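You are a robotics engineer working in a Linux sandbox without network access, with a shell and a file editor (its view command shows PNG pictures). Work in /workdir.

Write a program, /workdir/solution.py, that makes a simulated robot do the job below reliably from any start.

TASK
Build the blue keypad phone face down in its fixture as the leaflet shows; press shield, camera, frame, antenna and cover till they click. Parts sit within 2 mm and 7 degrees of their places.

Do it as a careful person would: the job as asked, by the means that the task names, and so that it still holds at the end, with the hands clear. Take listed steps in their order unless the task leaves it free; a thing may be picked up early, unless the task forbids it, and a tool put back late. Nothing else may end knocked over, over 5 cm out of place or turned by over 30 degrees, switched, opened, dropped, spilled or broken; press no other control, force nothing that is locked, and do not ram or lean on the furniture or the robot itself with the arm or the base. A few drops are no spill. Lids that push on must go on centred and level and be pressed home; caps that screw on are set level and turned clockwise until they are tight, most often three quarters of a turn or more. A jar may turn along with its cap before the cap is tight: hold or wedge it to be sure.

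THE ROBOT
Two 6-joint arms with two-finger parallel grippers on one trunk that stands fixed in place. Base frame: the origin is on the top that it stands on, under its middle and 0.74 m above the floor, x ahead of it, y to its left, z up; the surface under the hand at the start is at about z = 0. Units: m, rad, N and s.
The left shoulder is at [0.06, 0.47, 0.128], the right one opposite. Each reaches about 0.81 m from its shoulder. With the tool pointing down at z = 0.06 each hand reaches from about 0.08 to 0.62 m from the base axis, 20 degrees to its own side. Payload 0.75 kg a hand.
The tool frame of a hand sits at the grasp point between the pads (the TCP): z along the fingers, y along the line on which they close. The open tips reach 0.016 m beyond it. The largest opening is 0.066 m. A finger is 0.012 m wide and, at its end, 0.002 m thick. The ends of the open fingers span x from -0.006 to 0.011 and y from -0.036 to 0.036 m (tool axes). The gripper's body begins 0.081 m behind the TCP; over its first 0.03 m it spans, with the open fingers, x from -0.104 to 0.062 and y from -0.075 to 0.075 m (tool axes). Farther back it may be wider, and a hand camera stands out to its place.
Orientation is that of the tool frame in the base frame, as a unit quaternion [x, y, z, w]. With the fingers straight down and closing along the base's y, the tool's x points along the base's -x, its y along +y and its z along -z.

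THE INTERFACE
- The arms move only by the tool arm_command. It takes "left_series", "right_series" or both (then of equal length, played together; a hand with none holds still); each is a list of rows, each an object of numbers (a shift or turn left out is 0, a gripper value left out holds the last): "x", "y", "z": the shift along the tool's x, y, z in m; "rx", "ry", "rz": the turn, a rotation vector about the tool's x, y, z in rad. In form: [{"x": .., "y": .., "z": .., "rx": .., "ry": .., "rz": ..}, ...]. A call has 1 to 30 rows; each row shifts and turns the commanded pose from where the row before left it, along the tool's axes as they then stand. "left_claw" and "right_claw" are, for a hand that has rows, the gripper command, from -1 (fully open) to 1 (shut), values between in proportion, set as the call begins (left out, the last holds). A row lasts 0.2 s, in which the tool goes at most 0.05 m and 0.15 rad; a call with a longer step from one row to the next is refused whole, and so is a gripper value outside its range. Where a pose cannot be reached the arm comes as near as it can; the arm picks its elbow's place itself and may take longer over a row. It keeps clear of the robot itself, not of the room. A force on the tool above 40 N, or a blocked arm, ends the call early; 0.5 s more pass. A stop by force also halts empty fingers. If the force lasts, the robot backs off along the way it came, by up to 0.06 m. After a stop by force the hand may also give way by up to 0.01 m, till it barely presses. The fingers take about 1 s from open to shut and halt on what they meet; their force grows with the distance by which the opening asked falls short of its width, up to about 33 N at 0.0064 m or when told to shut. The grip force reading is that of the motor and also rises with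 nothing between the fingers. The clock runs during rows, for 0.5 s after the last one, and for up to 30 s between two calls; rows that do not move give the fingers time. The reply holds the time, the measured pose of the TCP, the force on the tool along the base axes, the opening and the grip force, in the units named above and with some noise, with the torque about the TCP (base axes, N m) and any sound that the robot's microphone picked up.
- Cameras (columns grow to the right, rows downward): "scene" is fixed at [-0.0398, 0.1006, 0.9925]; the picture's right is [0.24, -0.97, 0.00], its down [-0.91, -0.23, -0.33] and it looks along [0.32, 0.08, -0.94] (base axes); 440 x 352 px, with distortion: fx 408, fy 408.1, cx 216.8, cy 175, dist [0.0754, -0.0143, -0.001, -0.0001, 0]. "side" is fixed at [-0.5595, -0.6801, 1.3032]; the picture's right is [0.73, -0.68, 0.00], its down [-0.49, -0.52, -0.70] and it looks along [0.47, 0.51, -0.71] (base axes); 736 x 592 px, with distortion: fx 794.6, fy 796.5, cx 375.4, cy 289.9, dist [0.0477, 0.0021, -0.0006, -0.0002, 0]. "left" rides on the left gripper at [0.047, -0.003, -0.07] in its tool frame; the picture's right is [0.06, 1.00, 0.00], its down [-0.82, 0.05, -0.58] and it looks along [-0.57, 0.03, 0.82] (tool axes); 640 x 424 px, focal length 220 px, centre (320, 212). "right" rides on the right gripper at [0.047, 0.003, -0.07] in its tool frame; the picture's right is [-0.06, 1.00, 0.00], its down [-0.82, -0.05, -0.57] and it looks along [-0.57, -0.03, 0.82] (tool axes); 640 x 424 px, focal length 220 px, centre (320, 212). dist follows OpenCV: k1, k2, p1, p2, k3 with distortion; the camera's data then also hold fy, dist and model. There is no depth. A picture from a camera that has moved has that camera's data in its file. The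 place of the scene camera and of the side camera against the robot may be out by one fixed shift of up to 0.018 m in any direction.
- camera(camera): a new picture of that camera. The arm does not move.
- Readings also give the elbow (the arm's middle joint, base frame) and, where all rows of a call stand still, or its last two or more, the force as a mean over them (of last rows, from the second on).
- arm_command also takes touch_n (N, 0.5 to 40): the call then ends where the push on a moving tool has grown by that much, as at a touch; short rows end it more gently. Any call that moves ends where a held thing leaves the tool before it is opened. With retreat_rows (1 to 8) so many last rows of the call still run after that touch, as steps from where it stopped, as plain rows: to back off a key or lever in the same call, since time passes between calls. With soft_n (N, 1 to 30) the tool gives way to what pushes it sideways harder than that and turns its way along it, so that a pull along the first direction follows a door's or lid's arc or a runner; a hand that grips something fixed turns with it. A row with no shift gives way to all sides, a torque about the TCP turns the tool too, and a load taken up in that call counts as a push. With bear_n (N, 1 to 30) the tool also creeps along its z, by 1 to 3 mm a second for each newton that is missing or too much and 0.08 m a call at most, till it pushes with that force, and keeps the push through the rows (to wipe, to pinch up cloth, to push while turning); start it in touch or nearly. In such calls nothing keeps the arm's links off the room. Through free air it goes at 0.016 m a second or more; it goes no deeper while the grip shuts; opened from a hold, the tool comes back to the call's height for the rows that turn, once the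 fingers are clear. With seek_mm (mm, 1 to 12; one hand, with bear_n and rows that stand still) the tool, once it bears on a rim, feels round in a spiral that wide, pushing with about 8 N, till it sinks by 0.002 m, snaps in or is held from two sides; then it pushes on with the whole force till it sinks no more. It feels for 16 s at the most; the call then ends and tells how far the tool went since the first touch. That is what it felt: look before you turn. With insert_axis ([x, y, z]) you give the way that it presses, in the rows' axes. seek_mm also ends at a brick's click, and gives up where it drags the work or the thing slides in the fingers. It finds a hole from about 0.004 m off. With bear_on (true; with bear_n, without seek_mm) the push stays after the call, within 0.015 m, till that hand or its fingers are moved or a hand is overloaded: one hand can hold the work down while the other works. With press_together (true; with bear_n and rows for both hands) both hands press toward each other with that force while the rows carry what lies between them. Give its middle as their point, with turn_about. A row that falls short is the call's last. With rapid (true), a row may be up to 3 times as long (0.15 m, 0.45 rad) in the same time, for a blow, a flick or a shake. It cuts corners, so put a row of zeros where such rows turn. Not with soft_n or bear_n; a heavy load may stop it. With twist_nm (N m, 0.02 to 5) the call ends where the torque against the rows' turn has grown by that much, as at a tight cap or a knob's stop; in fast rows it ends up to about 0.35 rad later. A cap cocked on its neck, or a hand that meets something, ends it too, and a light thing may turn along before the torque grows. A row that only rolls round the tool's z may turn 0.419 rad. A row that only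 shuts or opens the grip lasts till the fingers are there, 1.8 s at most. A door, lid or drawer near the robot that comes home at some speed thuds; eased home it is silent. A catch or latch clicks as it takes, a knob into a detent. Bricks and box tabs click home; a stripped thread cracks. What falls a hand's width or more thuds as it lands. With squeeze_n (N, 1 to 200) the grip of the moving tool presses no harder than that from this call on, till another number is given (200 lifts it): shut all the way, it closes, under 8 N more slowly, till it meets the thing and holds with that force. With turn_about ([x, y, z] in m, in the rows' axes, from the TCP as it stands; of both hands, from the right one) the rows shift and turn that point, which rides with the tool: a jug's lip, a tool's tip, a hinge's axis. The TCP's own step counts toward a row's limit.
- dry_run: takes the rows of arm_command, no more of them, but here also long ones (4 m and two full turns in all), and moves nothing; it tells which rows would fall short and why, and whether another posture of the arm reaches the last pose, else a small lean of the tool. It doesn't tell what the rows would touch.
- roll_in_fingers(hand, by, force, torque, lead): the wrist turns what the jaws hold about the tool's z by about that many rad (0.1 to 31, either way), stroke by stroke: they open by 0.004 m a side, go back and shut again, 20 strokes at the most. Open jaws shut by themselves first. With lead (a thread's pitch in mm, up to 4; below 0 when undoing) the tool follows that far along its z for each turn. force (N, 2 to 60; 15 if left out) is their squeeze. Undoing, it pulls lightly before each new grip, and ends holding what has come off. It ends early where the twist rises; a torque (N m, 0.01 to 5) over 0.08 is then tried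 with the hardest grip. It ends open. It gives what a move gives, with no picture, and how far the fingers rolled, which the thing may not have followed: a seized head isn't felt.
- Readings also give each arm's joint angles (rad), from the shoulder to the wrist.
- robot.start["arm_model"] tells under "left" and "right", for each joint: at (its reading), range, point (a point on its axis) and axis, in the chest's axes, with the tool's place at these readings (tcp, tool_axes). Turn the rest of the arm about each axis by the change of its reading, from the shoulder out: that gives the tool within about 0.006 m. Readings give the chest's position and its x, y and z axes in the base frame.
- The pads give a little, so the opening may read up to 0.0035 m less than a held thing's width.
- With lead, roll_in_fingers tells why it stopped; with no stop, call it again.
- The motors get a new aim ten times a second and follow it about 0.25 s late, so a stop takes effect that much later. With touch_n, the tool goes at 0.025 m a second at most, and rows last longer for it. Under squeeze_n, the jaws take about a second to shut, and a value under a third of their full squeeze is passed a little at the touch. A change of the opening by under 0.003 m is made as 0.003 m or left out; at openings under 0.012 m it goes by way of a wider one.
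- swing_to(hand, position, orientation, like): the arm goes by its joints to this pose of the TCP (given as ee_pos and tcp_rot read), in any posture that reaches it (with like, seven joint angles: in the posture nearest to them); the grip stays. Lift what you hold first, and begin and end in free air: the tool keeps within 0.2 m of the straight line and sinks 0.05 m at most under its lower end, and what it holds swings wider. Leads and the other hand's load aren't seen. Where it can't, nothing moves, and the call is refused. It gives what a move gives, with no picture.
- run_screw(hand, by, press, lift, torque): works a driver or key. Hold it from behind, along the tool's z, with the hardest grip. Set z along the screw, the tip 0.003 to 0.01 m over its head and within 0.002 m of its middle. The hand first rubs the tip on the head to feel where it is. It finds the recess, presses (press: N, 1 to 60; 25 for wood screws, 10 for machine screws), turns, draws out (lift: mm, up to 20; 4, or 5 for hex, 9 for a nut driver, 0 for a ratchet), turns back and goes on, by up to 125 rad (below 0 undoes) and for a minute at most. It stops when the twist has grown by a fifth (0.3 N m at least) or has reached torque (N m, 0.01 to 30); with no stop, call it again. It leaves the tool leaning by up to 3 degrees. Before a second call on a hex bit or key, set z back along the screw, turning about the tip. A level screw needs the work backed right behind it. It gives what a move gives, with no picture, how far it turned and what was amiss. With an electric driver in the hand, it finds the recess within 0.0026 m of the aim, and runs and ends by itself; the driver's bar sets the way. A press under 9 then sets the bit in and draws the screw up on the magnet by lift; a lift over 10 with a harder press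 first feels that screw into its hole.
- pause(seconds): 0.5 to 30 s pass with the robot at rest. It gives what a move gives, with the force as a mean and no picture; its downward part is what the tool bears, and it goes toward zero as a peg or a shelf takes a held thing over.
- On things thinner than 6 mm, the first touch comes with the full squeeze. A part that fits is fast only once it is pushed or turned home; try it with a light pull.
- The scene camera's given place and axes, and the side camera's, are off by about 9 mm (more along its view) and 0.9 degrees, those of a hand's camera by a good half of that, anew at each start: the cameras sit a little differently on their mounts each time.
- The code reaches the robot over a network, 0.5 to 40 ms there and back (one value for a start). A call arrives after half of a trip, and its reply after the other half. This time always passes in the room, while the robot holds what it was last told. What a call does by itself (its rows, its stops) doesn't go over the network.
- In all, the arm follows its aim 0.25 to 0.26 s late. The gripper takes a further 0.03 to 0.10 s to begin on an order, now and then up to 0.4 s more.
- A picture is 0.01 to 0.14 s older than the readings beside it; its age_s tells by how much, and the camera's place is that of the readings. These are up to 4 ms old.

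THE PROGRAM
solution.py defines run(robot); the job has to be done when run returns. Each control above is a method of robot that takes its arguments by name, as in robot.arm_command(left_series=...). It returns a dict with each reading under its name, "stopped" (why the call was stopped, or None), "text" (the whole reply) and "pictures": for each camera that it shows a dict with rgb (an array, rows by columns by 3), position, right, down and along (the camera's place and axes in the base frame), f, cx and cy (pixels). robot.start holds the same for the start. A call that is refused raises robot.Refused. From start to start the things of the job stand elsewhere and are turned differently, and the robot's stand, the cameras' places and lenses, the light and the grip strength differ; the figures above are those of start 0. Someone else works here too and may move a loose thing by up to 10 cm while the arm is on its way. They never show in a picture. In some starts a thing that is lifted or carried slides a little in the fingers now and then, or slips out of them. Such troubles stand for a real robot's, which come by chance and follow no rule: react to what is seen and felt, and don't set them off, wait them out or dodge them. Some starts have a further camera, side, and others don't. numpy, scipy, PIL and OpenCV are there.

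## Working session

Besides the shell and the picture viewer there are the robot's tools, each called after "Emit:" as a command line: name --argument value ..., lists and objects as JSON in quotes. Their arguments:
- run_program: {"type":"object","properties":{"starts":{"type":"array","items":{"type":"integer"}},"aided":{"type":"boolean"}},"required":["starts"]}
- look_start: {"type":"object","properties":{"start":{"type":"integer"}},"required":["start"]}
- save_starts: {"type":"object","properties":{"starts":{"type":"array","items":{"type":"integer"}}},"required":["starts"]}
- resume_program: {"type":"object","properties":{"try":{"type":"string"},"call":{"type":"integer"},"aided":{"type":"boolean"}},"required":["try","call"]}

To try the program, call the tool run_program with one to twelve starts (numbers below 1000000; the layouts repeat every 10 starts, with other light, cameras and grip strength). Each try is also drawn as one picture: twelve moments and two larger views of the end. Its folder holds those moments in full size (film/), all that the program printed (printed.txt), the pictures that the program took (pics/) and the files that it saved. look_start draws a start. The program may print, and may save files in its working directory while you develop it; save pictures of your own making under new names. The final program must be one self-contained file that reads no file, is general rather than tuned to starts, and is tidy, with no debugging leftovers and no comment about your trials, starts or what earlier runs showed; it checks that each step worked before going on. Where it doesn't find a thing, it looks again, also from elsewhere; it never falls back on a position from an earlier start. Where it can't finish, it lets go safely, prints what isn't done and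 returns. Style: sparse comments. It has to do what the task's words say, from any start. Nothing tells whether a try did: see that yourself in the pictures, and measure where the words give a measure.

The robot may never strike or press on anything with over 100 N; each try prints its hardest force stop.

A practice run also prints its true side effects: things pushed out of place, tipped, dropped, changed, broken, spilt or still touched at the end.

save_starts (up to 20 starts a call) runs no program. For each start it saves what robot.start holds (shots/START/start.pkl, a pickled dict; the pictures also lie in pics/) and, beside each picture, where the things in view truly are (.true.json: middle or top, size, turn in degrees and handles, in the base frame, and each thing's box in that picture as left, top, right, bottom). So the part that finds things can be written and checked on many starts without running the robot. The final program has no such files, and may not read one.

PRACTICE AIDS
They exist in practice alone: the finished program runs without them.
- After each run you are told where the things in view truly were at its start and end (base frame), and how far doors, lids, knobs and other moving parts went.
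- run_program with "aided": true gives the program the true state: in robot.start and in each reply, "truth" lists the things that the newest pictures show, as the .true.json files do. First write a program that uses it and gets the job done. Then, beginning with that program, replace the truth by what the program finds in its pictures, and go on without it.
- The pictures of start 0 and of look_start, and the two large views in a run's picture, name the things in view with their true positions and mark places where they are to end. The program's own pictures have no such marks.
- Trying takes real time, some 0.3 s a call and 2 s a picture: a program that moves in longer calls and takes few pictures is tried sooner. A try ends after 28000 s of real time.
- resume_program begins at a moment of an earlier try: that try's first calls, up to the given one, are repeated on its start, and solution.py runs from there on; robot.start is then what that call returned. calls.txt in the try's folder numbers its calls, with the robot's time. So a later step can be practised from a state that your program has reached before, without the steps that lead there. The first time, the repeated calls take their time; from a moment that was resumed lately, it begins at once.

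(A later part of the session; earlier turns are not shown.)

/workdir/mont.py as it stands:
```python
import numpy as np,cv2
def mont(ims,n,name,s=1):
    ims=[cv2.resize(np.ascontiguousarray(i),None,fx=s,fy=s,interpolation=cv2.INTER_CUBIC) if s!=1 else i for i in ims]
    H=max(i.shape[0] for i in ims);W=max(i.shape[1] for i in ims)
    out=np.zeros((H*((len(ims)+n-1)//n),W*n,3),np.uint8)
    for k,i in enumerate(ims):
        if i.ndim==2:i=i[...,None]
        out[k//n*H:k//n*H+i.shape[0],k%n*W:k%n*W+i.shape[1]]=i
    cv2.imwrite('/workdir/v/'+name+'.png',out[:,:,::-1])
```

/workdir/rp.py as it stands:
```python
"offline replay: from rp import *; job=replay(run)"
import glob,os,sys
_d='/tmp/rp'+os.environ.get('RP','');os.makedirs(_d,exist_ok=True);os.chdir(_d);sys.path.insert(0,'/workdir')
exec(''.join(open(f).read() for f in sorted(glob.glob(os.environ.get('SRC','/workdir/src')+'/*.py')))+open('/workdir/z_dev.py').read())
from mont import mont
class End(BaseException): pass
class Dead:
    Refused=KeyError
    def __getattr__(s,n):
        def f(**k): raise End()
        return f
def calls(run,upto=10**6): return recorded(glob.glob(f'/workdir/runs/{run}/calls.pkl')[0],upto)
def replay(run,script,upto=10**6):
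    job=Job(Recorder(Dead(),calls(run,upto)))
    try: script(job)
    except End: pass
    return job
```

```bash
cd /workdir; grep -E "calibrated" runs/030_start3*/dev.txt | cut -c1-260; awk '/^PICK 42/,/^SEEK 75/' runs/030_start36/dev.txt | cut -c1-210; awk '/^PICK 2[0-9][0-9]/,/^SEEK 298/' runs/030_start36/dev.txt | cut -c1-200 | head -70
```

```text
runs/030_start31/dev.txt:calibrated left [  0.01  23.43  -7.51 -60.79  10.81  63.48] [ 49.19  -3.7  -70.75 -28.18 -26.56  83.44] [ 0.09  0.41 -0.65  0.13 -0.05 -0.02] [-0.31  0.   -1.49  0.06 -0.81  0.06] doubt [0.36 0.32 0.21 0.21 0.22 0.15] fingers 0.9539320
runs/030_start31/dev.txt:calibrated right [  1.76   7.44  -5.25  18.91 -26.32 -35.95] [ 46.34   6.02 -75.05 -26.74 -28.81  90.45] [-0.17  0.14 -0.59 -0.04  0.04 -0.01] [ 0.8   0.19  0.66 -0.32 -0.19  0.26] doubt [0.37 0.33 0.23 0.21 0.21 0.15] fingers 0.945372
runs/030_start32/dev.txt:calibrated left [ -0.14  12.21  -4.95 -18.48  46.12  95.12] [ 52.52  -3.79 -73.35 -28.51 -25.92  83.48] [-0.16  0.02 -0.29  0.07  0.07 -0.03] [-0.13  0.45  0.17 -0.17 -0.27  0.04] doubt [0.4  0.34 0.22 0.21 0.23 0.15] fingers 0.9509942
runs/030_start32/dev.txt:calibrated right [ -1.8  -10.    -0.93  62.04 -36.06  17.78] [ 43.86   2.76 -68.33 -26.64 -28.64  90.34] [ 0.    0.   -0.04 -0.14  0.13  0.01] [-1.25  0.3   0.28  0.06  0.22 -0.34] doubt [0.31 0.28 0.19 0.19 0.2  0.14] fingers 0.959750
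runs/030_start33/dev.txt:calibrated left [ 0.57 -0.13  3.35  9.63 13.32 40.04] [ 47.24  -2.63 -71.46 -28.63 -26.19  83.63] [-0.02  0.18 -0.5   0.08 -0.04 -0.01] [-0.37  0.    0.43 -0.26 -0.06  0.03] doubt [0.36 0.32 0.21 0.21 0.21 0.15] fingers 0.9244869694565
runs/030_start33/dev.txt:calibrated right [  5.96   5.18   0.26  -5.15 -27.45  -8.53] [ 55.01   7.62 -71.58 -27.16 -28.96  90.47] [ 0.24 -0.09 -0.49 -0.1  -0.1  -0.  ] [-2.13 -0.55  0.29 -0.12 -0.12 -0.03] doubt [0.43 0.34 0.25 0.21 0.24 0.16] fingers 0.872976
runs/030_start36/dev.txt:calibrated left [ -0.15   4.73  -5.22  50.64  50.22 -19.44] [ 48.69  -3.78 -69.72 -28.09 -26.26  83.53] [ 0.67  0.28  0.01  0.09 -0.2   0.01] [ 0.15  0.09 -0.17 -0.18 -0.2  -0.02] doubt [0.36 0.31 0.2  0.21 0.22 0.14] fingers 0.9309687
runs/030_start36/dev.txt:calibrated right [ 17.23   2.92  -8.9  -17.68 -34.73   7.44] [ 54.95   4.56 -75.16 -26.85 -29.05  90.17] [ 0.06 -0.1  -0.66 -0.06 -0.04  0.  ] [-5.34 -2.29  0.19 -0.05  0.15  0.04] doubt [0.4  0.33 0.22 0.2  0.22 0.14] fingers 0.933066
PICK 241 t=323 ['left', 'microphone']
  grip 242 22.0 ->21.6 0.1
  go 243 t=329 True [219.78 -27.37  42.  ] [  0.56   4.57 -12.55  -3.21  -0.59  -0.85]
  look 244 l stands 0.83/201 microp 0.77/40 earpie 0.78/62 shield 0.65/85 camera 0.91/28 motor 0.87/24 ringer 0.92/178 antenn 0.85/71
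      tips->part [ -2.68  -4.   -16.87   3.11   0.56   0.71] seat->part [255.6  -89.04   3.16   0.18   0.1  -21.19] open 21.6 F [-1.8  6.8  0.8]
  certainty 0.60
  go 245 t=332 True [219.57 -27.44  26.63] [ 6.57  5.59 -8.92 -2.22 -1.16 -1.4 ]
  go 246 t=333 True [219.57 -27.44  21.63] [ 7.08  4.19 -4.29 -1.33 -1.36 -1.27]
  look 247 l stands 0.83/252 microp 0.74/44 earpie 0.79/77 shield 0.77/98 camera 0.90/28 motor 0.89/29 ringer 0.87/219
      tips->part [-8.96 -4.33 -4.4   1.01 -0.37  1.31] seat->part [255.56 -89.06   3.16   0.18   0.1  -21.14] open 21.6 F [ 1.9 -8.9 -0.7]
  go 248 t=336 True [219.56 -27.41  26.62] [ 9.87  0.71 -3.12 -0.62 -1.43 -1.62]
  go 249 t=337 True [219.56 -27.41  21.62] [ 4.25  0.51  0.25 -0.17 -0.83 -1.27]
  look 250 l stands 0.81/240 microp 0.73/46 earpie 0.84/71 shield 0.79/94 camera 0.86/27 motor 0.87/30 ringer 0.88/189 antenn 0.67/28
      tips->part [-6.32 -0.78 -9.14 -0.18 -0.93  1.29] seat->part [255.56 -89.08   3.16   0.17   0.1  -21.11] open 21.6 F [ 1.  -8.5 -0.9]
  go 251 t=339 True [219.54 -27.41  26.61] [ 2.35  1.11  0.21 -0.02 -0.26 -0.79]
  go 252 t=341 True [219.54 -27.41  21.61] [-0.62 -1.38  0.41 -0.09 -0.26 -0.12]
  look 253 l stands 0.79/230 microp 0.75/45 earpie 0.82/66 shield 0.79/93 camera 0.88/30 ringer 0.85/174 antenn 0.77/42
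      tips->part [-1.35  1.19 -9.32 -0.27 -1.47  0.11] seat->part [255.56 -89.09   3.16   0.17   0.1  -21.12] open 21.6 F [ 2.8 -9.4 -1.1]
  go 254 t=342 True [219.53 -27.41  14.3 ] [-1.35 -1.61 -0.19 -0.08 -0.04  0.55]
  go 255 t=345 True [219.53 -27.41  26.61] [-0.26  0.38 -0.36 -0.16 -0.05 -0.21]
  go 256 t=346 True [219.53 -27.41  21.61] [-0.57 -0.88  0.32 -0.23  0.36  0.16]
  look 257 l stands 0.78/220 microp 0.77/41 earpie 0.81/66 shield 0.79/98 camera 0.87/28 ringer 0.85/177 antenn 0.78/52
      tips->part [-1.32  0.96 -9.26 -0.12 -2.1  -0.23] seat->part [255.57 -89.09   3.16   0.17   0.1  -21.15] open 21.6 F [ 1.5 -8.1 -1.9]
  go 258 t=348 True [219.54 -27.41  14.29] [-1.03 -1.13  0.65  0.33 -0.04  0.2 ]
  settle 258 True 4 [-1.03 -1.13  0.35  0.32 -0.12  0.2 ] F [ 1.  -8.7 -1.2] sag [  13.87 -153.73  175.42  -19.62 -156.07   30.63]
  grip 259 0 ->11.2 12.7
  look 260 l stands 0.80/251 microp 0.59/28 earpie 0.77/70 shield 0.84/66 camera 0.88/30 ringer 0.80/180 antenn 0.68/14
      tips->part [-0.54 -0.   -2.83 -0.12  0.3  -0.01] seat->part [255.09 -89.61   3.13   0.18   0.12 -20.91] open 11.2 F [ 1.44 -6.8  -0.57]
  go 261 t=351 True [219.61 -25.38  35.59] [-0.12  1.48 -0.88  0.26  0.05  0.27]
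PLACE 261 t=351 ['left', 'microphone']
  go 262 t=354 True [308.48 230.01  32.32] [-11.72 -13.02   5.53   2.25   1.62   0.11]
  look 263 l fixt 0.70/329 stands 0.51/89 front  0.75/127 displa 0.76/92 key sh 0.91/89 microp 0.69/29 inner  0.61/176 back c 0.83/39
      tips->part [-0.49 -0.02 -2.84 -0.15  0.32  0.03] seat->part [-11.76 -12.98  25.79   2.18   1.63  -0.04] open 11.2 F [0.2 0.1 1.2]
  go 264 t=356 True [308.55 230.07  23.47] [ -9.83 -11.16   6.65   2.     1.31   0.04]
  go 265 t=357 True [308.55 230.07  18.47] [-8.92 -7.05  8.35  1.88  0.88  0.46]
  look 266 l fixt 0.68/362 stands 0.49/93 front  0.73/97 displa 0.78/103 key sh 0.87/130 microp 0.65/28
      tips->part [-0.53 -0.02 -2.85 -0.13  0.34  0.01] seat->part [-8.95 -7.36 14.49  1.56  2.57  0.52] open 11.2 F [ 1.2 -2.8 -0.4]
  go 267 t=360 True [308.56 230.06  23.45] [-8.19 -4.52  4.26  1.37  0.68  0.9 ]
  go 268 t=361 True [308.56 230.06  18.45] [-6.5  -1.35  5.67  1.09  0.26  1.48]
  look 269 l fixt 0.69/387 stands 0.44/89 front  0.71/117 displa 0.77/109 key sh 0.91/107 microp 0.50/29
      tips->part [-0.5  -0.01 -2.83 -0.13  0.34  0.01] seat->part [-6.45 -1.25 11.94  0.83  1.91  1.55] open 11.2 F [ 1.8 -3.6  0. ]
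  go 270 t=364 True [308.53 230.09  23.45] [-3.24 -0.63  2.93  0.47  0.18  1.  ]
  go 271 t=366 True [308.53 230.09  18.45] [-1.74  0.35  2.23  0.54 -0.05  0.81]
  look 272 l fixt 0.69/425 stands 0.47/93 front  0.59/179 displa 0.77/101 key sh 0.92/106 microp 0.60/30
      tips->part [-0.53 -0.01 -2.88 -0.13  0.39  0.02] seat->part [-1.79  0.46  8.3   0.28  1.66  0.84] open 11.2 F [ 3.3 -3.6 -0.4]
  go 273 t=368 True [308.51 230.06  23.45] [-0.16 -0.48 -1.79 -0.14  0.01  0.04]
  go 274 t=370 True [308.51 230.06  18.45] [0.03 0.7  0.38 0.14 0.05 0.58]
  look 275 l fixt 0.69/436 stands 0.49/87 front  0.59/200 displa 0.77/105 key sh 0.90/108 microp 0.62/29
      tips->part [-0.54 -0.02 -2.91 -0.13  0.43  0.03] seat->part [-0.11  0.56  6.5  -0.15  1.73  0.56] open 11.2 F [ 2.6 -3.6 -0.8]
  go 276 t=371 True [308.5  230.04  13.15] [-0.95  0.09  2.45  0.48  0.29  0.21]
  go 277 t=372 True [308.5  230.04  11.65] [-0.91  0.19  3.88  0.51  0.03  0.05]
  go 278 t=373 True [308.5  230.04  10.15] [-0.8   0.29  5.38  0.85  0.15 -0.02]
  go 279 t=376 True [308.5  230.04  23.45] [-0.18 -0.19 -0.88  0.03  0.03 -0.3 ]
  go 280 t=377 True [308.5  230.04  18.45] [ 0.15 -0.33  1.37 -0.03  0.22  0.3 ]
  look 281 l fixt 0.69/424 stands 0.49/88 front  0.55/204 displa 0.79/112 key sh 0.90/95 microp 0.64/31
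      tips->part [-0.55 -0.02 -2.95 -0.13  0.49  0.03] seat->part [ 0.02 -0.47  7.36 -0.35  1.9   0.32] open 11.2 F [ 3.  -3.9 -1.2]
  go 282 t=379 True [308.49 230.02  13.14] [-1.    0.53  2.34  0.63 -0.02  0.16]
  go 283 t=380 True [308.49 230.02  11.64] [-0.92  0.65  3.77  0.74 -0.18  0.16]
  go 284 t=381 True [308.49 230.02  10.14] [-0.81  0.71  5.28  1.    0.02  0.17]
  settle 284 True 5 [-0.94  0.7   1.97  1.18 -1.08  0.18] F [ 1.  -2.1  4.2] sag [ -26.93  -81.88  107.65   50.55 -150.41  -55.69]
  release [-0.9   0.75  3.    1.18 -1.08  0.19] F [ 1.  -2.1  4.2]
  grip 285 14.499999999999998 ->14.4 0.1
  go 286 t=384 True [310.19 231.02  37.28] [-0.04  3.67 -0.4   0.48  0.52  0.16]
SEATED 286 t=384 ['microphone']
  go 287 t=386 True [324.92 216.3   43.89] [ 3.18  5.7  -0.96  2.38 -0.29  1.76]
  grip 288 66 ->66.0 0.1
  go 290 t=390 True [305.04 209.07  43.89] [-3.68 -5.91 -4.44 -3.71  0.62 -1.99]
  look 291 l fixt 0.65/539 stands 0.83/69 front  0.72/409 displa 0.68/163 key sh 0.90/318 microp 0.65/70 inner  0.77/164 ringer 0.92/33 batter 0.83/55 antenn 0.79/43 back c 0.82/256
      tips->part [-15.42   6.82 -31.36  -9.84   2.09 -17.06] seat->part [-0.41 -0.16  0.04  3.44  5.87  1.33] open 66.0 F [ 1.1 -1.1  2.8]
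  look 291 l fixt 0.67/521 stands 0.83/69 front  0.72/429 displa 0.68/158 key sh 0.90/326 microp 0.66/71 inner  0.75/167 ringer 0.91/31 batter 0.84/53 antenn 0.73/45 back c 0.81/256
```

```bash
cd /workdir; grep -nE "^  (go|!|settle|grip)|^[A-Z]" runs/030_start36/dev.txt | head -60 | cut -c1-230
```

```text
1:  go 1 t=6 True [ 260. -390.  140.] [-0.51  2.24 -0.08  0.53 -1.37 -0.1 ]
2:  go 2 t=10 True [310.  184.5 198.4] [ 1.14 -2.28 -0.11 -0.32 -0.16 -0.16]
5:  grip 4 66 ->66.0 0.0
6:  go 5 t=13 True [305.04 162.82 127.43] [-1.65  1.06  1.02  0.34  0.36 -0.02]
8:  grip 7 66 ->66.0 0.0
9:  go 8 t=16 True [299.73 169.63  88.44] [ 0.48  1.61  0.24  0.03 -0.22  0.26]
11:  grip 10 45 ->44.4 0.0
12:  go 11 t=21 True [303.86 129.26  48.06] [-1.14 -0.22 -3.62  0.04  0.56  0.3 ]
14:  grip 13 25 ->25.4 0.1
15:  go 14 t=26 True [288.43 140.17  62.82] [ 0.71  1.35  0.61  0.23 -0.01  0.  ]
17:  grip 16 66 ->65.4 0.1
18:  go 17 t=30 True [317.2  156.41  54.59] [ 1.22  1.6   2.7   0.41 -0.45 -0.38]
26:  go 19 t=33 True [350.  404.5 198.4] [ 1.34 -1.81  1.06  0.44 -0.44 -0.3 ]
29:  go 21 t=37 True [330. 340. 150.] [ 1.49 -1.73 -0.66 -0.6  -0.12  0.23]
30:  go 22 t=40 True [280.  -84.5 198.4] [-0.44  4.05  2.11 -0.16  0.16  0.08]
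33:  ! 24 None ['every row is in reach']
34:  grip 25 66 ->66.0 0.2
35:  go 26 t=44 True [234.21 -75.54 125.89] [ 0.54  1.73  1.35 -0.05 -0.51 -0.25]
37:  ! 28 None ['every row is in reach']
38:  grip 29 66 ->66.0 0.1
39:  go 30 t=48 True [237.58 -83.49  86.9 ] [ 1.77  0.46  0.71 -0.17 -0.12  0.21]
41:  ! 32 None ['every row is in reach']
42:  grip 33 45 ->46.4 0.0
43:  go 34 t=52 True [244.04 -43.42  46.53] [-1.33 -2.27 -3.95  0.06  0.82  0.03]
45:  grip 36 25 ->24.0 0.0
46:  go 37 t=57 True [256.12 -57.96  61.29] [0.75 1.33 2.   0.3  0.05 0.07]
48:  ! 39 None ['every row is in reach']
49:  grip 40 66 ->65.6 0.0
50:  go 41 t=62 True [224.12 -66.2   53.05] [-0.61 -0.56 -1.96 -0.45 -0.04 -0.21]
58:INSTALL 42 t=62 ['front shell']
59:  go 43 t=66 True [ 260. -390.  140.] [ 0.8   2.91  3.25  0.59 -1.56  0.13]
60:  ! 44 None ["left hand would fall short: row 2 (row 2: the arm would meet the robot's body; short by 0.007 m and 0.0 rad; no clear posture reaches the last pose from here; it does with the tool turned by [0.035, 0.262, 0.0] ra
61:  ! 45 None ["left hand would fall short: row 2 (row 2: the arm would meet the robot's body; short by 0.007 m and 0.0 rad; no clear posture reaches the last pose from here; it does with the tool turned by [0.035, 0.262, 0.0] ra
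62:  ! 46 None ['every row is in reach']
64:PICK 46 t=66 ['left', 'front shell']
65:  grip 47 66.0 ->65.4 0.0
66:  go 48 t=70 True [214.55 379.35  44.85] [ 1.17 -0.57  0.74 -4.31 -0.84 -0.37]
70:  go 50 t=73 True [213.75 382.45  31.44] [ 0.46  1.86  1.74  0.52 -0.3  -0.15]
71:  go 51 t=74 True [213.75 382.45  26.44] [ 1.09 -0.33  0.62 -0.07 -0.18 -0.04]
74:  go 53 t=76 True [213.89 382.33  14.78] [-0.22 -0.32  2.95 -0.42  0.9   0.44]
75:  go 54 t=77 True [213.89 382.33  13.28] [-0.18 -0.39  4.35 -0.68  1.33  0.44]
76:  go 55 t=78 True [213.89 382.33  11.78] [-0.22 -0.37  5.86 -0.94  1.76  0.44]
77:  go 56 t=82 True [213.89 382.33  31.48] [ 0.32  0.42  5.76 -1.05  1.63  0.23]
78:  go 57 t=83 True [213.89 382.33  26.48] [-0.52 -1.05  4.91 -0.56  0.85  0.85]
81:  go 59 t=86 True [213.95 382.27  31.51] [-1.5  -2.77  1.63 -1.05  0.72  0.53]
82:  go 60 t=87 True [213.95 382.27  26.51] [-1.04 -2.05  0.68 -0.48  0.39  0.29]
85:  go 62 t=90 True [213.99 382.21  31.49] [-0.71 -0.5   0.45 -0.32  0.03 -0.13]
86:  go 63 t=91 True [213.99 382.21  26.49] [ 0.42 -0.43  0.42  0.1  -0.04  0.36]
89:  go 65 t=93 True [214.02 382.13  14.79] [-0.56 -0.07  4.64 -0.81  1.8  -0.09]
90:  go 66 t=94 True [214.02 382.13  13.29] [-0.59 -0.16  6.14 -1.07  2.22 -0.09]
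91:  go 67 t=95 True [214.02 382.13  11.79] [-0.52 -0.21  7.55 -1.34  2.65 -0.09]
92:  go 68 t=98 True [214.02 382.13  31.49] [ 0.35 -0.77  6.39 -1.6   1.73  0.02]
93:  go 69 t=100 True [214.02 382.13  26.49] [-0.98 -1.11  5.93 -0.81  1.32  0.36]
96:  go 71 t=102 True [214.1  382.07  14.78] [-2.81 -3.37  8.24 -1.69  2.76  0.63]
97:  go 72 t=102 True [214.1  382.07  13.28] [-2.82 -3.44  9.68 -1.96  3.19  0.63]
98:  go 73 t=103 True [214.1  382.07  11.78] [-2.71 -3.47 11.12 -2.22  3.62  0.63]
99:  settle 73 True 5 [-2.9  -3.59  7.74 -1.64  2.67  0.63] F [ 2.3 -2.4 -0.7] sag [-46.49 -19.51  55.7   37.18 -71.   -58.93]
100:  grip 74 0 ->0.0 25.3
101:  grip 75 60.0 ->60.0 0.1
103:SEEK 75 t=109 ['front shell']
```

```bash
cd /workdir; cat > t83.py <<'E'
from rp import *
run,a,b=sys.argv[1],int(sys.argv[2]),int(sys.argv[3])
for i,c in enumerate(calls(run,b)):
    if i<a: continue
    n,k,r=c
    if n!='arm_command': print(i,n);continue
    arm='left' if 'left_series' in k else 'right';rows=k[arm+'_series']
    print(i,len(rows),'sum',np.array([sum(x.get(c,0) for x in rows) for c in('x','y','z','rx','ry','rz')])*1000,'pos',np.array(r[arm+'_ee_pos'])*1000,'q',r[arm+'_joint angles'],'F',r[arm+'_force'],r['stopped'],[l for l in r['text'].splitlines() if not l.startswith(('left_','right_','time','chest','picture','left joints','right joints'))])
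E
NOLOG=1 python t83.py 030_start36 48 62 | cut -c1-260; sed -n 60,63p runs/030_start36/dev.txt | cut -c1-400; grep -h "^  choose" runs/025_start6/dev.txt | head -1
```

```text
48 11 sum [  76.53 -106.83   96.64   89.79  -19.3   952.1 ] pos [217.9 373.4  60.9] q [0.555, -0.394, 0.0, 2.557, -0.007, 0.997, -1.173] F [1.2, 0.0, 1.3] None []
49 camera
50 10 sum [  0.03   1.17   9.77 -39.5   74.13  -5.17] pos [219.3 373.6  49.2] q [0.641, -0.351, 0.0, 2.574, -0.112, 0.951, -1.023] F [1.5, -2.2, 0.6] None []
51 3 sum [  0.35  -2.09   6.32  -6.61 -19.86  -2.17] pos [216.8 373.9  43.3] q [0.628, -0.354, 0.0, 2.601, -0.093, 0.911, -1.042] F [2.3, -3.5, -0.6] None []
52 camera
53 6 sum [  1.29  -0.85  11.44 -36.47 -54.8    1.92] pos [216.7 376.1  34.6] q [0.592, -0.365, 0.0, 2.646, -0.066, 0.829, -1.087] F [2.4, -1.8, -1.6] None []
54 2 sum [ 0.09 -0.25  1.46 -4.36 -7.33 -0.06] pos [216.6 376.1  34.5] q [0.592, -0.365, 0.0, 2.646, -0.066, 0.829, -1.087] F [2.4, -3.0, 0.5] None []
55 2 sum [ 0.14 -0.24  1.44 -4.35 -7.27 -0.02] pos [216.6 376.2  34.5] q [0.592, -0.365, 0.0, 2.646, -0.066, 0.829, -1.087] F [1.8, -1.5, -0.4] None []
56 16 sum [ -2.54   3.36 -18.36  57.36  96.4   -4.08] pos [219.  372.8  53. ] q [0.663, -0.33, 0.0, 2.545, -0.127, 1.0, -0.99] F [2.6, -2.7, -1.4] None []
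57 3 sum [  0.86  -2.01   5.93 -19.37 -39.66  -8.07] pos [217.1 374.9  47.7] q [0.634, -0.354, 0.0, 2.585, -0.103, 0.944, -1.019] F [2.8, -2.1, 0.0] None []
58 camera
59 11 sum [ 0.81 -1.19 -1.81 19.37 22.18 -4.17] pos [215.9 376.1  49.5] q [0.646, -0.344, 0.0, 2.569, -0.115, 0.979, -1.004] F [1.9, -2.8, 0.5] None []
60 3 sum [  0.12  -0.32   5.91 -22.72 -29.     7.4 ] pos [215.9 376.2  43.8] q [0.63, -0.358, 0.0, 2.601, -0.101, 0.922, -1.031] F [2.4, -2.7, -0.1] None []
61 camera
62 11 sum [-1.15  2.1  -3.83 11.65 19.22  2.29] pos [217.8 375.3  48.2] q [0.639, -0.346, 0.0, 2.574, -0.11, 0.958, -1.028] F [2.2, -3.7, -0.2] None []
  ! 44 None ["left hand would fall short: row 2 (row 2: the arm would meet the robot's body; short by 0.007 m and 0.0 rad; no clear posture reaches the last pose from here; it does with the tool turned by [0.035, 0.262, 0.0] rad about the base axes)"]
  ! 45 None ["left hand would fall short: row 2 (row 2: the arm would meet the robot's body; short by 0.007 m and 0.0 rad; no clear posture reaches the last pose from here; it does with the tool turned by [0.035, 0.262, 0.0] rad about the base axes)"]
  ! 46 None ['every row is in reach']
  choose left [18.   0.   2.5  0.   0.   0. ] 56.0 66.0 0.0
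  choose left [35.   0.   2.5  0.   0.   0. ] 56.0 66.0 0.0
```

```bash
cd /workdir; grep -A12 "def reaches" /tmp/src_026/f_arm.py; cat > t84.py <<'E'
import re,glob,numpy as np,sys
np.set_printoptions(precision=0,suppress=True,linewidth=200)
for p in sorted(glob.glob('runs/02[4-8]*/dev.txt')+glob.glob('runs/03*/dev.txt')):
    S={'left':[],'right':[]};arm='left'
    for l in open(p):
        if l.startswith(('PICK','PLACE')): arm=re.findall(r"'(\w+)'",l)[0]
        if l.startswith('PRESS'): arm='left'
        if l.startswith('  settle'): S[arm].append(np.array(re.search(r'sag \[(.*)\]',l)[1].split(),float))
    print(p.split('/')[1],*[x for a in S if S[a] for x in (a[0],np.min(S[a],0),np.max(S[a],0))])
E
python t84.py; grep -h "fall short" runs/0[23]*/dev.txt | grep -o "short by [0-9.]* m and [0-9.]* rad" | sort | uniq -c | sort -k4,4n | head -12
```

```text
    def reaches(self, tips):
        if not all(((LOWEST < q) & (q < HIGHEST)).all() for q in map(self.joints_for, (tips, raised(tips, 25)))):
            return False
        if norm(self.outward(tips)) > 260:
            return True
        out, near = (forward(self.side, self.joints_for(frame(*self.outward(tips) * share) @ tips) + self.sag)[0]
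                     for share in (0.5, -0.035))
        reply = self.robot.dry_run(**{self.name + '_series': [row(self.command, out), row(out, near)]})
        return 'fall short' not in reply['text']

    def rows_through(self, path, load=0.0):
        rows = []
        for q in path:
024_start1 l [ -6. -20.  -8. -16. -17.  -9.] [ 4.  2. 20. 15.  4.  7.] r [ -7.   2. -21.  -7.  -3.  -9.] [ 6. 14. -2.  7. 13.  8.]
024_start2 l [-13. -27.   1.  -3. -24. -13.] [ 4.  5. 30. 17.  1.  5.] r [ -4.  -3. -12.  -4.  -4.  -8.] [ 1.  6.  3.  9. 10.  3.]
024_start6 l [ -9. -17. -12.   2. -12. -20.] [ 1. 10.  4. 20.  3. -3.] r [ -1.  -3. -11.  -7.  -3.  -3.] [5. 7. 3. 6. 7. 8.]
024_start7 l [ -5. -17. -13.  -8. -16.  -5.] [ 6. 12. 17. 13.  5.  8.] r [ -3.  -0. -13.  -9. -10.  -6.] [ 4. 17.  3.  9.  6.  6.]
025_start10 l [ -7. -23.  -8.  -7. -18.  -7.] [ 4.  7. 18. 13.  8.  8.] r [-0. -1. -4.  8. -0. -7.] [ 2.  1. -1. 15.  6.  0.]
025_start11 l [ -8. -23.  -5. -16. -20. -11.] [ 1.  8. 24. 11.  4.  9.] r [ 0. -0. -9. -9. -8. -3.] [ 5.  5.  7.  4.  9. 10.]
025_start13 l [ -2. -13.  -5. -10. -18.  -3.] [ 9.  9. 20. 11. -0. 13.] r [ -1. -10.  -6.  -8.  -9.  -5.] [ 5.  2. 12.  9.  6.  8.]
025_start6 l [ -3. -16.  -9. -15. -15. -12.] [ 3.  9. 18. 18.  7. 11.] r [ -5.  -1.  -6.  -3.  -4. -11.] [ 2.  4.  1. 12.  6.  1.]
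025_start8 l [ -8. -15. -12.  -8. -18. -11.] [ 4. 10. 12. 13.  0.  6.] r [  1.  -7. -11.  -4.  -4.  -2.] [ 7.  5.  5. 10. 14.  9.]
025_start9 l [ -5. -18.  -6. -16. -14. -10.] [ 2. 11. 20. 14.  6.  9.] r [ -2.  -2.  -8.  -6. -10.  -8.] [ 3.  4.  9.  8. 10.  8.]
026_start10 l [ -8. -12. -23. -10. -10. -10.] [ 5.  9.  5. 10.  8. 11.] r [-2. -3. -8.  3. -3. -4.] [ 2.  2.  3. 15.  7.  1.]
026_start13 l [ -6. -16. -16.  -7. -14. -11.] [ 1.  9. 16. 12.  7.  4.] r [ 1. -2. -2. -4. -9. -1.] [ 4.  5. 13.  9.  3.  8.]
026_start14 l [-11. -25.  -9. -34. -18. -16.] [10.  8. 29. 20.  9. 25.] r [ -4. -24.  -4.  -4. -29.  -4.] [ 6.  2. 49. 11.  3.  8.]
026_start5 l [ -2. -19.   1.   3. -13. -10.] [-1.  7. 19. 16.  4. -1.]
027_start14
028_start20 l [ -6. -14. -24. -33.  -7. -14.] [11. 25.  7. 19. 13. 37.] r [ -1.  -6. -21.   1.   7.  -4.] [ 4. -1. -3.  8. 18.  1.]
030_start31 l [ -3. -12. -11.  -2. -10. -10.] [ 2.  9.  7. 15.  5.  1.] r [ -2. -15. -15. -11.  -5. -22.] [ 6.  4. 13. 21. 12.  7.]
030_start32 l [ -7. -24. -14. -13. -18. -10.] [ 2. 11. 24. 15.  3.  5.] r [-3. -2. -6. -2. -6. -9.] [ 0.  5.  4. 12.  7.  2.]
030_start33 l [ -8. -17. -12.   1. -10. -19.] [ 4. 12.  4. 20.  5. -1.] r [ -1. -21.  -6.  15. -12. -10.] [ 3. -8. 12. 21.  3.  0.]
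030_start36 l [ -84. -154. -112. -117. -177. -126.] [ 36.  54. 179.  96.  53. 151.] r [ -2.   4. -13.  -3.  -3.  -4.] [ 3. 10. -3. 13.  5.  5.]
      1 short by 0.002 m and 0.07 rad
      4 short by 0.003 m and 0.0 rad
     14 short by 0.004 m and 0.0 rad
      7 short by 0.005 m and 0.0 rad
     14 short by 0.006 m and 0.0 rad
     11 short by 0.007 m and 0.0 rad
      2 short by 0.008 m and 0.0 rad
      4 short by 0.009 m and 0.0 rad
      1 short by 0.01 m and 0.297 rad
      7 short by 0.01 m and 0.0 rad
      4 short by 0.011 m and 0.0 rad
      7 short by 0.012 m and 0.0 rad
```

```bash
cd /workdir; awk '/^PICK 20[0-9]/,/^SEEK 316/' runs/030_start31/dev.txt | grep -vE "^  (look|certainty|sightings)|every row" | awk '/^SEEK/{s=1} /choose/{s=0} !(s && /tips->part|  go /)' | cut -c1-200
```

```text
PICK 206 t=293 ['left', 'earpiece']
  grip 207 26.0 ->26.1 0.1
  go 208 t=299 True [280.4  -22.29  42.  ] [-2.76 -2.31 -3.45  0.22  0.61  0.13]
      tips->part [  5.37   1.86 -24.68  -0.36  -0.52  -0.2 ] seat->part [139.38 -32.38   3.38   0.22   0.16  30.25] open 26.1 F [-1.   2.9  1. ]
  go 210 t=301 True [280.39 -22.4   27.71] [ 0.7   0.27  3.42  0.2  -0.04 -0.1 ]
  go 211 t=302 True [280.39 -22.4   22.71] [-0.29  0.13 -2.1   0.03 -0.04  0.12]
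      tips->part [ 2.7  -0.25 -6.71 -1.67 -0.76 -0.33] seat->part [139.33 -32.45   3.37   0.22   0.17  30.12] open 26.1 F [ 3.8 -8.2 -1.4]
  go 213 t=305 True [280.32 -22.36  27.7 ] [-0.72 -1.23 -0.92 -0.11 -0.13  0.  ]
  go 214 t=306 True [280.32 -22.36  22.7 ] [ 0.21  0.7  -0.53  0.24  0.14 -0.07]
      tips->part [ 2.14 -1.03 -8.54 -1.91 -0.85 -0.02] seat->part [139.34 -32.5    3.37   0.22   0.17  30.03] open 26.1 F [ 2.4 -8.9 -1.2]
  go 216 t=308 True [280.27 -22.35  15.38] [ 0.82  0.47  0.08 -0.23  0.01 -0.06]
  settle 216 True 2 [ 0.82  0.47 -0.22 -0.29 -0.02 -0.06] F [ 4.1 -9.  -1. ] sag [-3.09 -3.32 -9.6  10.81  2.8  -3.95]
  grip 217 0 ->15.2 12.1
      tips->part [ 4.43  0.02 -2.1   0.22 -0.21  0.  ] seat->part [138.93 -31.36   3.39   0.21   0.16  29.94] open 15.2 F [ 2.43 -5.9  -0.4 ]
  go 219 t=311 True [280.26 -20.03  36.03] [ 0.51 -0.04  0.52 -0.12  0.03  0.02]
PLACE 219 t=311 ['left', 'earpiece']
  ! 220 stopped in row 5 (left hand): the held thing left the tool; the commanded pose is now the measured one ['stopped in row 5 (left hand): the held thing left the tool; the commanded pose is now t
# the earpiece slipped out of the fingers
SEEK 220 t=313 ['earpiece']
  grip 223 66 ->65.5 0.0
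  grip 232 66 ->65.5 0.0
# inspect 0.50 0.89/98 c0.50 [306.3  55.8   4.2] 110 lean 179 true
  choose left [   0.17    0.      0.09 -172.59   -0.    -51.12] 16.0 26.0 11.166666666666666
PICK 240 t=356 ['left', 'earpiece']
  grip 241 26.0 ->25.7 0.0
  go 243 t=378 True [306.24  56.04  42.  ] [1.07 1.64 1.38 0.13 0.05 0.12]
      tips->part [  19.81   -1.21  -33.06 -171.93    0.11  -52.74] seat->part [  59.51   -6.52   -5.75   30.45 -176.27   -0.1 ] open 25.7 F [-1.4  0.9  2.7]
  go 245 t=382 True [306.3   56.26  14.23] [-0.35  0.04  0.43  0.12  0.03  0.15]
  go 246 t=383 True [306.3   56.26   9.23] [-1.04  0.22  0.09 -0.11  0.07  0.1 ]
      tips->part [   3.42    0.12   -4.53 -171.72   -0.1   -50.41] seat->part [  59.51   -6.58   -5.73   30.54 -176.27   -0.09] open 25.7 F [ 0.6 -0.6  2.2]
  go 248 t=385 True [306.18  56.25   3.86] [-0.29 -0.05  0.5  -0.08 -0.09  0.  ]
  settle 248 True 1 [-0.13 -0.05  0.25 -0.04 -0.01  0.03] F [-1.8  0.4  5.8] sag [-2.56  3.61 -4.83 -2.01  0.08 -4.18]
  grip 249 0 ->15.2 11.7
      tips->part [ -0.27   0.04  -0.19 171.98   0.02  53.07] seat->part [  59.29   -4.27   -5.4    30.66 -176.28   -0.03] open 15.2 F [-0.28  0.52  3.17]
  go 251 t=388 True [308.48  56.59  24.58] [-2.25 -0.65  1.96  0.01  0.12 -0.54]
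PLACE 251 t=388 ['left', 'earpiece']
  go 252 t=394 True [229.21 -69.75  39.09] [-0.49  3.37 -1.2   0.69 -0.03 -0.16]
      tips->part [ -0.26   0.01  -0.31 171.93  -0.01  53.22] seat->part [ 183.07  -82.14   26.79 -121.37  -35.27  -96.22] open 15.2 F [ 0.1 -1.3  1.3]
  go 254 t=396 True [229.18 -69.69  29.17] [ 0.92  0.96 -0.58  0.5  -0.19 -0.61]
  go 255 t=398 True [229.18 -69.69  24.17] [ 0.08 -0.62 -0.92 -0.09  0.05 -0.32]
      tips->part [ -0.22  -0.    -0.42 171.84   0.06  53.35] seat->part [ 185.11  -85.28   12.3  -121.87  -34.32  -95.83] open 15.2 F [-0.6 -0.1  2. ]
  go 257 t=399 True [229.13 -69.61  18.92] [ 0.63  0.28  0.97  0.1  -0.2  -0.24]
  settle 257 True 1 [ 0.43  0.28  0.74  0.05 -0.21 -0.19] F [-0.2 -2.1  2.1] sag [ -2.52  -2.23   0.28  15.07  -8.   -10.36]
  release [ 183.99  -85.15    8.73 -121.56  -35.32  -96.81] F [-0.2 -2.1  2.1]
  grip 258 18.5 ->17.9 0.1
  go 259 t=402 True [228.76 -68.04  40.35] [ 2.13  0.76  1.74 -0.04 -0.08  0.42]
SEEK 259 t=402 ['earpiece']
# inspect 0.58 0.93/123 c0.58 [228.  -67.9  17.7] 139 lean 91 true
  choose right [ -0.16  -0.     1.96 -83.11  -0.   159.66] 16.0 26.0 10.5
PICK 274 t=419 ['right', 'earpiece']
  grip 275 26.0 ->25.7 0.0
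  go 276 t=443 True [229.09 -69.55  44.68] [ 2.29 -0.63  0.08 -0.06 -0.14  0.2 ]
      tips->part [-16.42   0.66 -23.17 -83.47  -0.22 159.07] seat->part [182.76 -86.05   6.27 -25.86  88.03  26.13] open 25.7 F [-0.6  0.4  2.2]
  go 278 t=446 True [228.96 -69.69  31.66] [ 1.35 -1.02  2.34 -0.15 -0.07  0.07]
  go 279 t=447 True [228.96 -69.69  26.66] [ 0.37 -0.64  0.32 -0.07 -0.29 -0.24]
      tips->part [  -4.09    0.28   -8.98   82.51   -1.67 -156.94] seat->part [182.78 -86.16   6.23 -25.91  88.16  26.08] open 25.7 F [ 3.9  2.9 -1.5]
  go 281 t=449 True [228.86 -69.72  17.49] [-0.84  0.83 -0.01  0.01 -0.08 -0.11]
  settle 281 True 1 [-1.01  0.83 -0.26 -0.07 -0.07 -0.05] F [ 2.4  3.7 -1.2] sag [ 1.62  3.57  2.85 -4.56 -5.11 -0.34]
  grip 282 0 ->23.8 12.4
  grip 283 28.5 ->28.9 0.0
# the fingers did not close on the earpiece
SEEK 283 t=451 ['earpiece']
  grip 286 66 ->65.9 0.0
  grip 294 66 ->65.5 0.0
# inspect 0.57 0.90/131 c0.57 [207.5 -83.2  16.9] 107 lean 91 true
  choose right [ -0.25  -0.     2.02 -83.11  -0.   159.66] 16.0 26.0 10.5
PICK 307 t=492 ['right', 'earpiece']
  grip 308 26.0 ->26.1 0.0
  go 309 t=515 True [208.67 -84.75  43.89] [-0.28  1.   -1.04  0.04 -0.26  0.24]
      tips->part [-13.82  -1.2  -22.27 -83.73   0.53 159.15] seat->part [ 197.6  -106.56    5.46  -27.94   87.65   28.88] open 26.1 F [0.3 0.7 1.4]
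  go 311 t=518 True [208.64 -84.46  30.89] [ 1.49 -0.79  1.19 -0.22 -0.05 -0.14]
  go 312 t=519 True [208.64 -84.46  25.89] [ 0.33  0.59 -0.18  0.17 -0.04  0.04]
      tips->part [  -3.84   -1.13   -8.42   82.81   -2.54 -156.64] seat->part [ 197.5  -106.6     5.43  -27.95   87.79   28.8 ] open 26.1 F [ 2.8  3.4 -0.9]
  go 314 t=520 True [208.59 -84.37  16.82] [-0.2   0.3  -0.31  0.14 -0.25  0.07]
  settle 314 True 1 [-0.38  0.3  -0.55  0.05 -0.25  0.12] F [ 1.5  2.4 -0.8] sag [-1.26  2.71  1.2  -6.71 -0.92  0.75]
  grip 315 0 ->23.8 11.9
  grip 316 28.5 ->28.9 0.1
# the fingers did not close on the earpiece
SEEK 316 t=523 ['earpiece']
```

```bash
cd /workdir; cat show.py; grep -E "^  look" runs/030_start31/dev.txt | awk '{print $2}' | uniq | awk '$1>205 && $1<320' | tr '\n' ' '
```

```text
"show.py name cols run call... : raw pictures"
import sys,pickle,glob,cv2,numpy as np
from mont import mont
name,cols,run=sys.argv[1],int(sys.argv[2]),sys.argv[3];want=list(map(int,sys.argv[4:]));ims={}
with open(glob.glob(f'/workdir/runs/{run}/calls.pkl')[0],'rb') as f:
    pickle.load(f)
    for n in range(1,max(want)+1):
        c,k,r=pickle.load(f)
        if n in want:
            im=cv2.imdecode(next(iter(r['pictures'].values()))['rgb'],1);im=np.uint8(255*(im/255)**.75);cv2.putText(im,str(n),(4,16),0,.6,(255,0,255),2);ims[n]=im
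mont([ims[n] for n in want],cols,name)
206 209 212 215 218 239 244 247 250 253 256 272 277 280 305 310 313 
```

```bash
cd /workdir; python crop.py 2>&1 | head -3; cat crop.py | head -20; python show.py a 3 030_start31 212 215 218 277 280 285
```

```text
Traceback (most recent call last):
  File "/workdir/crop.py", line 3, in <module>
    S=shapes();name,part,cols,half=sys.argv[1],sys.argv[2],int(sys.argv[3]),float(sys.argv[4]);ims=[];D={}
"crop.py name part cols half run:call... : picture and rendering round a part"
from ds import *
S=shapes();name,part,cols,half=sys.argv[1],sys.argv[2],int(sys.argv[3]),float(sys.argv[4]);ims=[];D={}
for a in sys.argv[5:]:
    run,n=a.split(':')
    if run not in D: D[run]=looks(run)
    L=D[run][int(n)];w,pic,B=scene(L,S,sorted(set(L['bodies'])|{part}))
    T=pic.seen_pose(B[part]);c=moved(T,(0,0,S[part].top/2));u,v=pic.project(c);r=half*pic.f/c[2];s=75/r
    M=np.array([[s,0,75-s*u],[0,s,75-s*v]]);im=cv2.warpAffine(pic.rgb,M,(150,150),flags=cv2.INTER_CUBIC)
    big=Picture.__new__(Picture);big.__dict__=dict(pic.__dict__);big.f=pic.f*s;big.centre=pic.centre*s+M[:,2];big.size=np.array([150,150]);big.teal=cv2.warpAffine(np.uint8(pic.teal),M,(150,150))>0
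    col,own,k,_=render(big,list(B.values()),2);mod=np.full((150,150,3),200,np.float32);mod[k[1]:k[1]+len(col),k[0]:k[0]+col.shape[1]]=col
    mod[big.fingers()>0]=45
    o=np.uint8(255*(np.clip(np.vstack([im,mod]),0,255)/255)**.65);cv2.putText(o,a[4:].replace('start',''),(2,12),0,.4,(255,0,255),1);ims.append(o)
mont(ims,cols,name)Traceback (most recent call last):
  File "/workdir/show.py", line 10, in <module>
    im=cv2.imdecode(next(iter(r['pictures'].values()))['rgb'],1);im=np.uint8(255*(im/255)**.75);cv2.putText(im,str(n),(4,16),0,.6,(255,0,255),2);ims[n]=im
                    ~~~~^^^^^^^^^^^^^^^^^^^^^^^^^^^^^^
StopIteration
```

View /workdir/v/a.png

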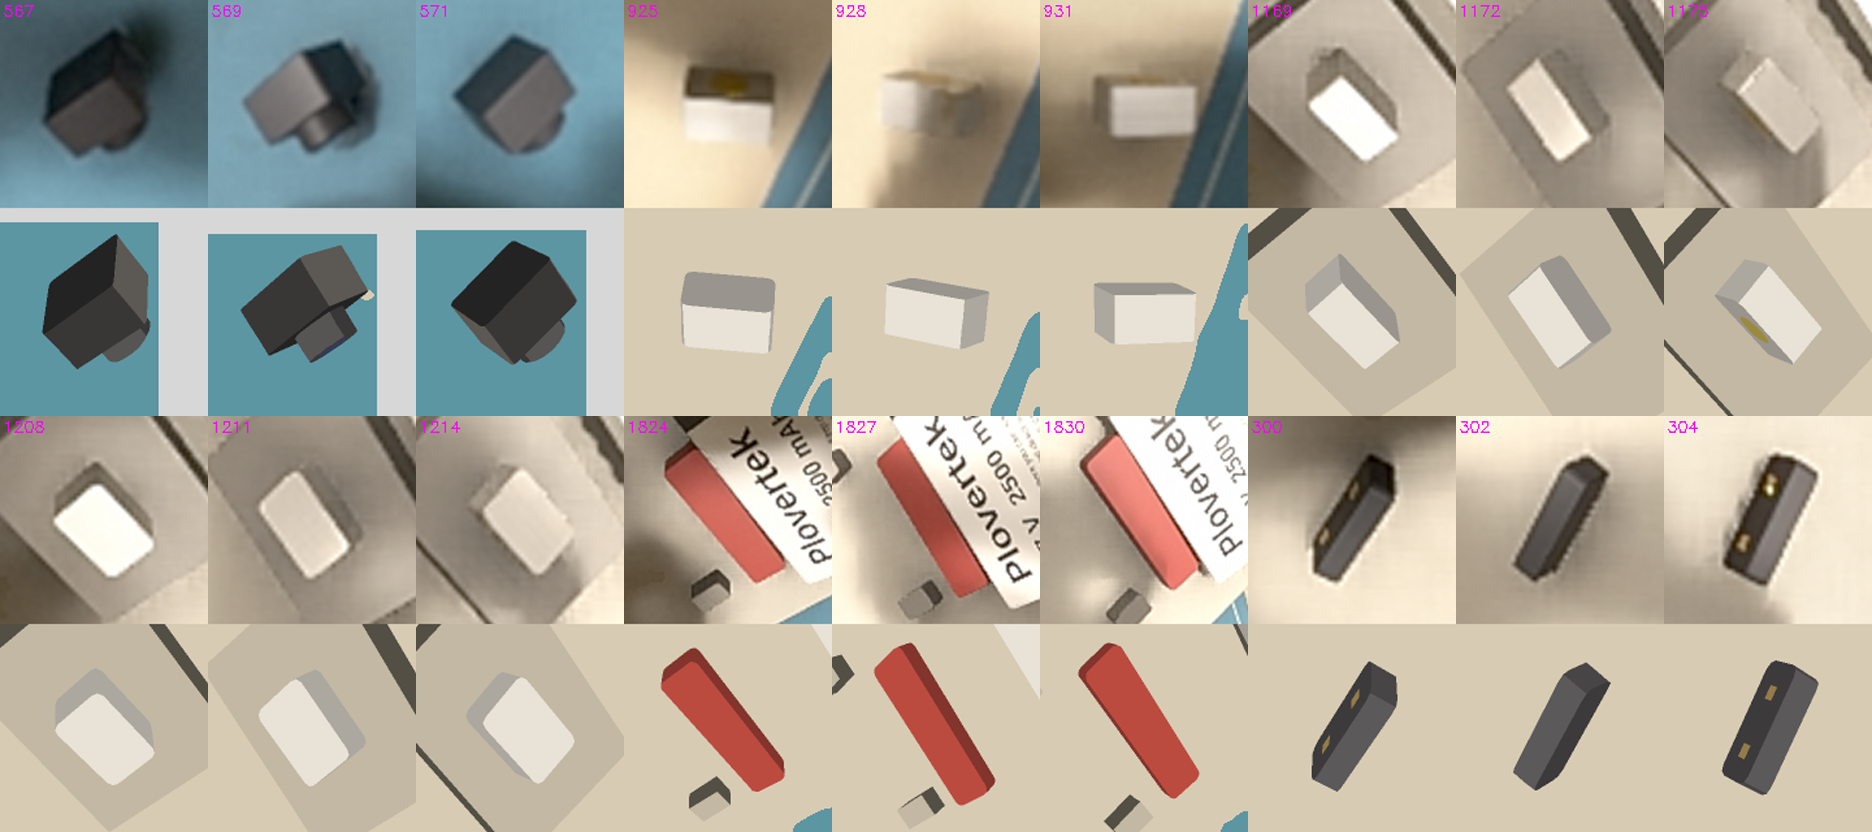

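```bash
cd /workdir; python show.py a 3 030_start31 212 215 218 277 280 287
```

```text
(no output)
```

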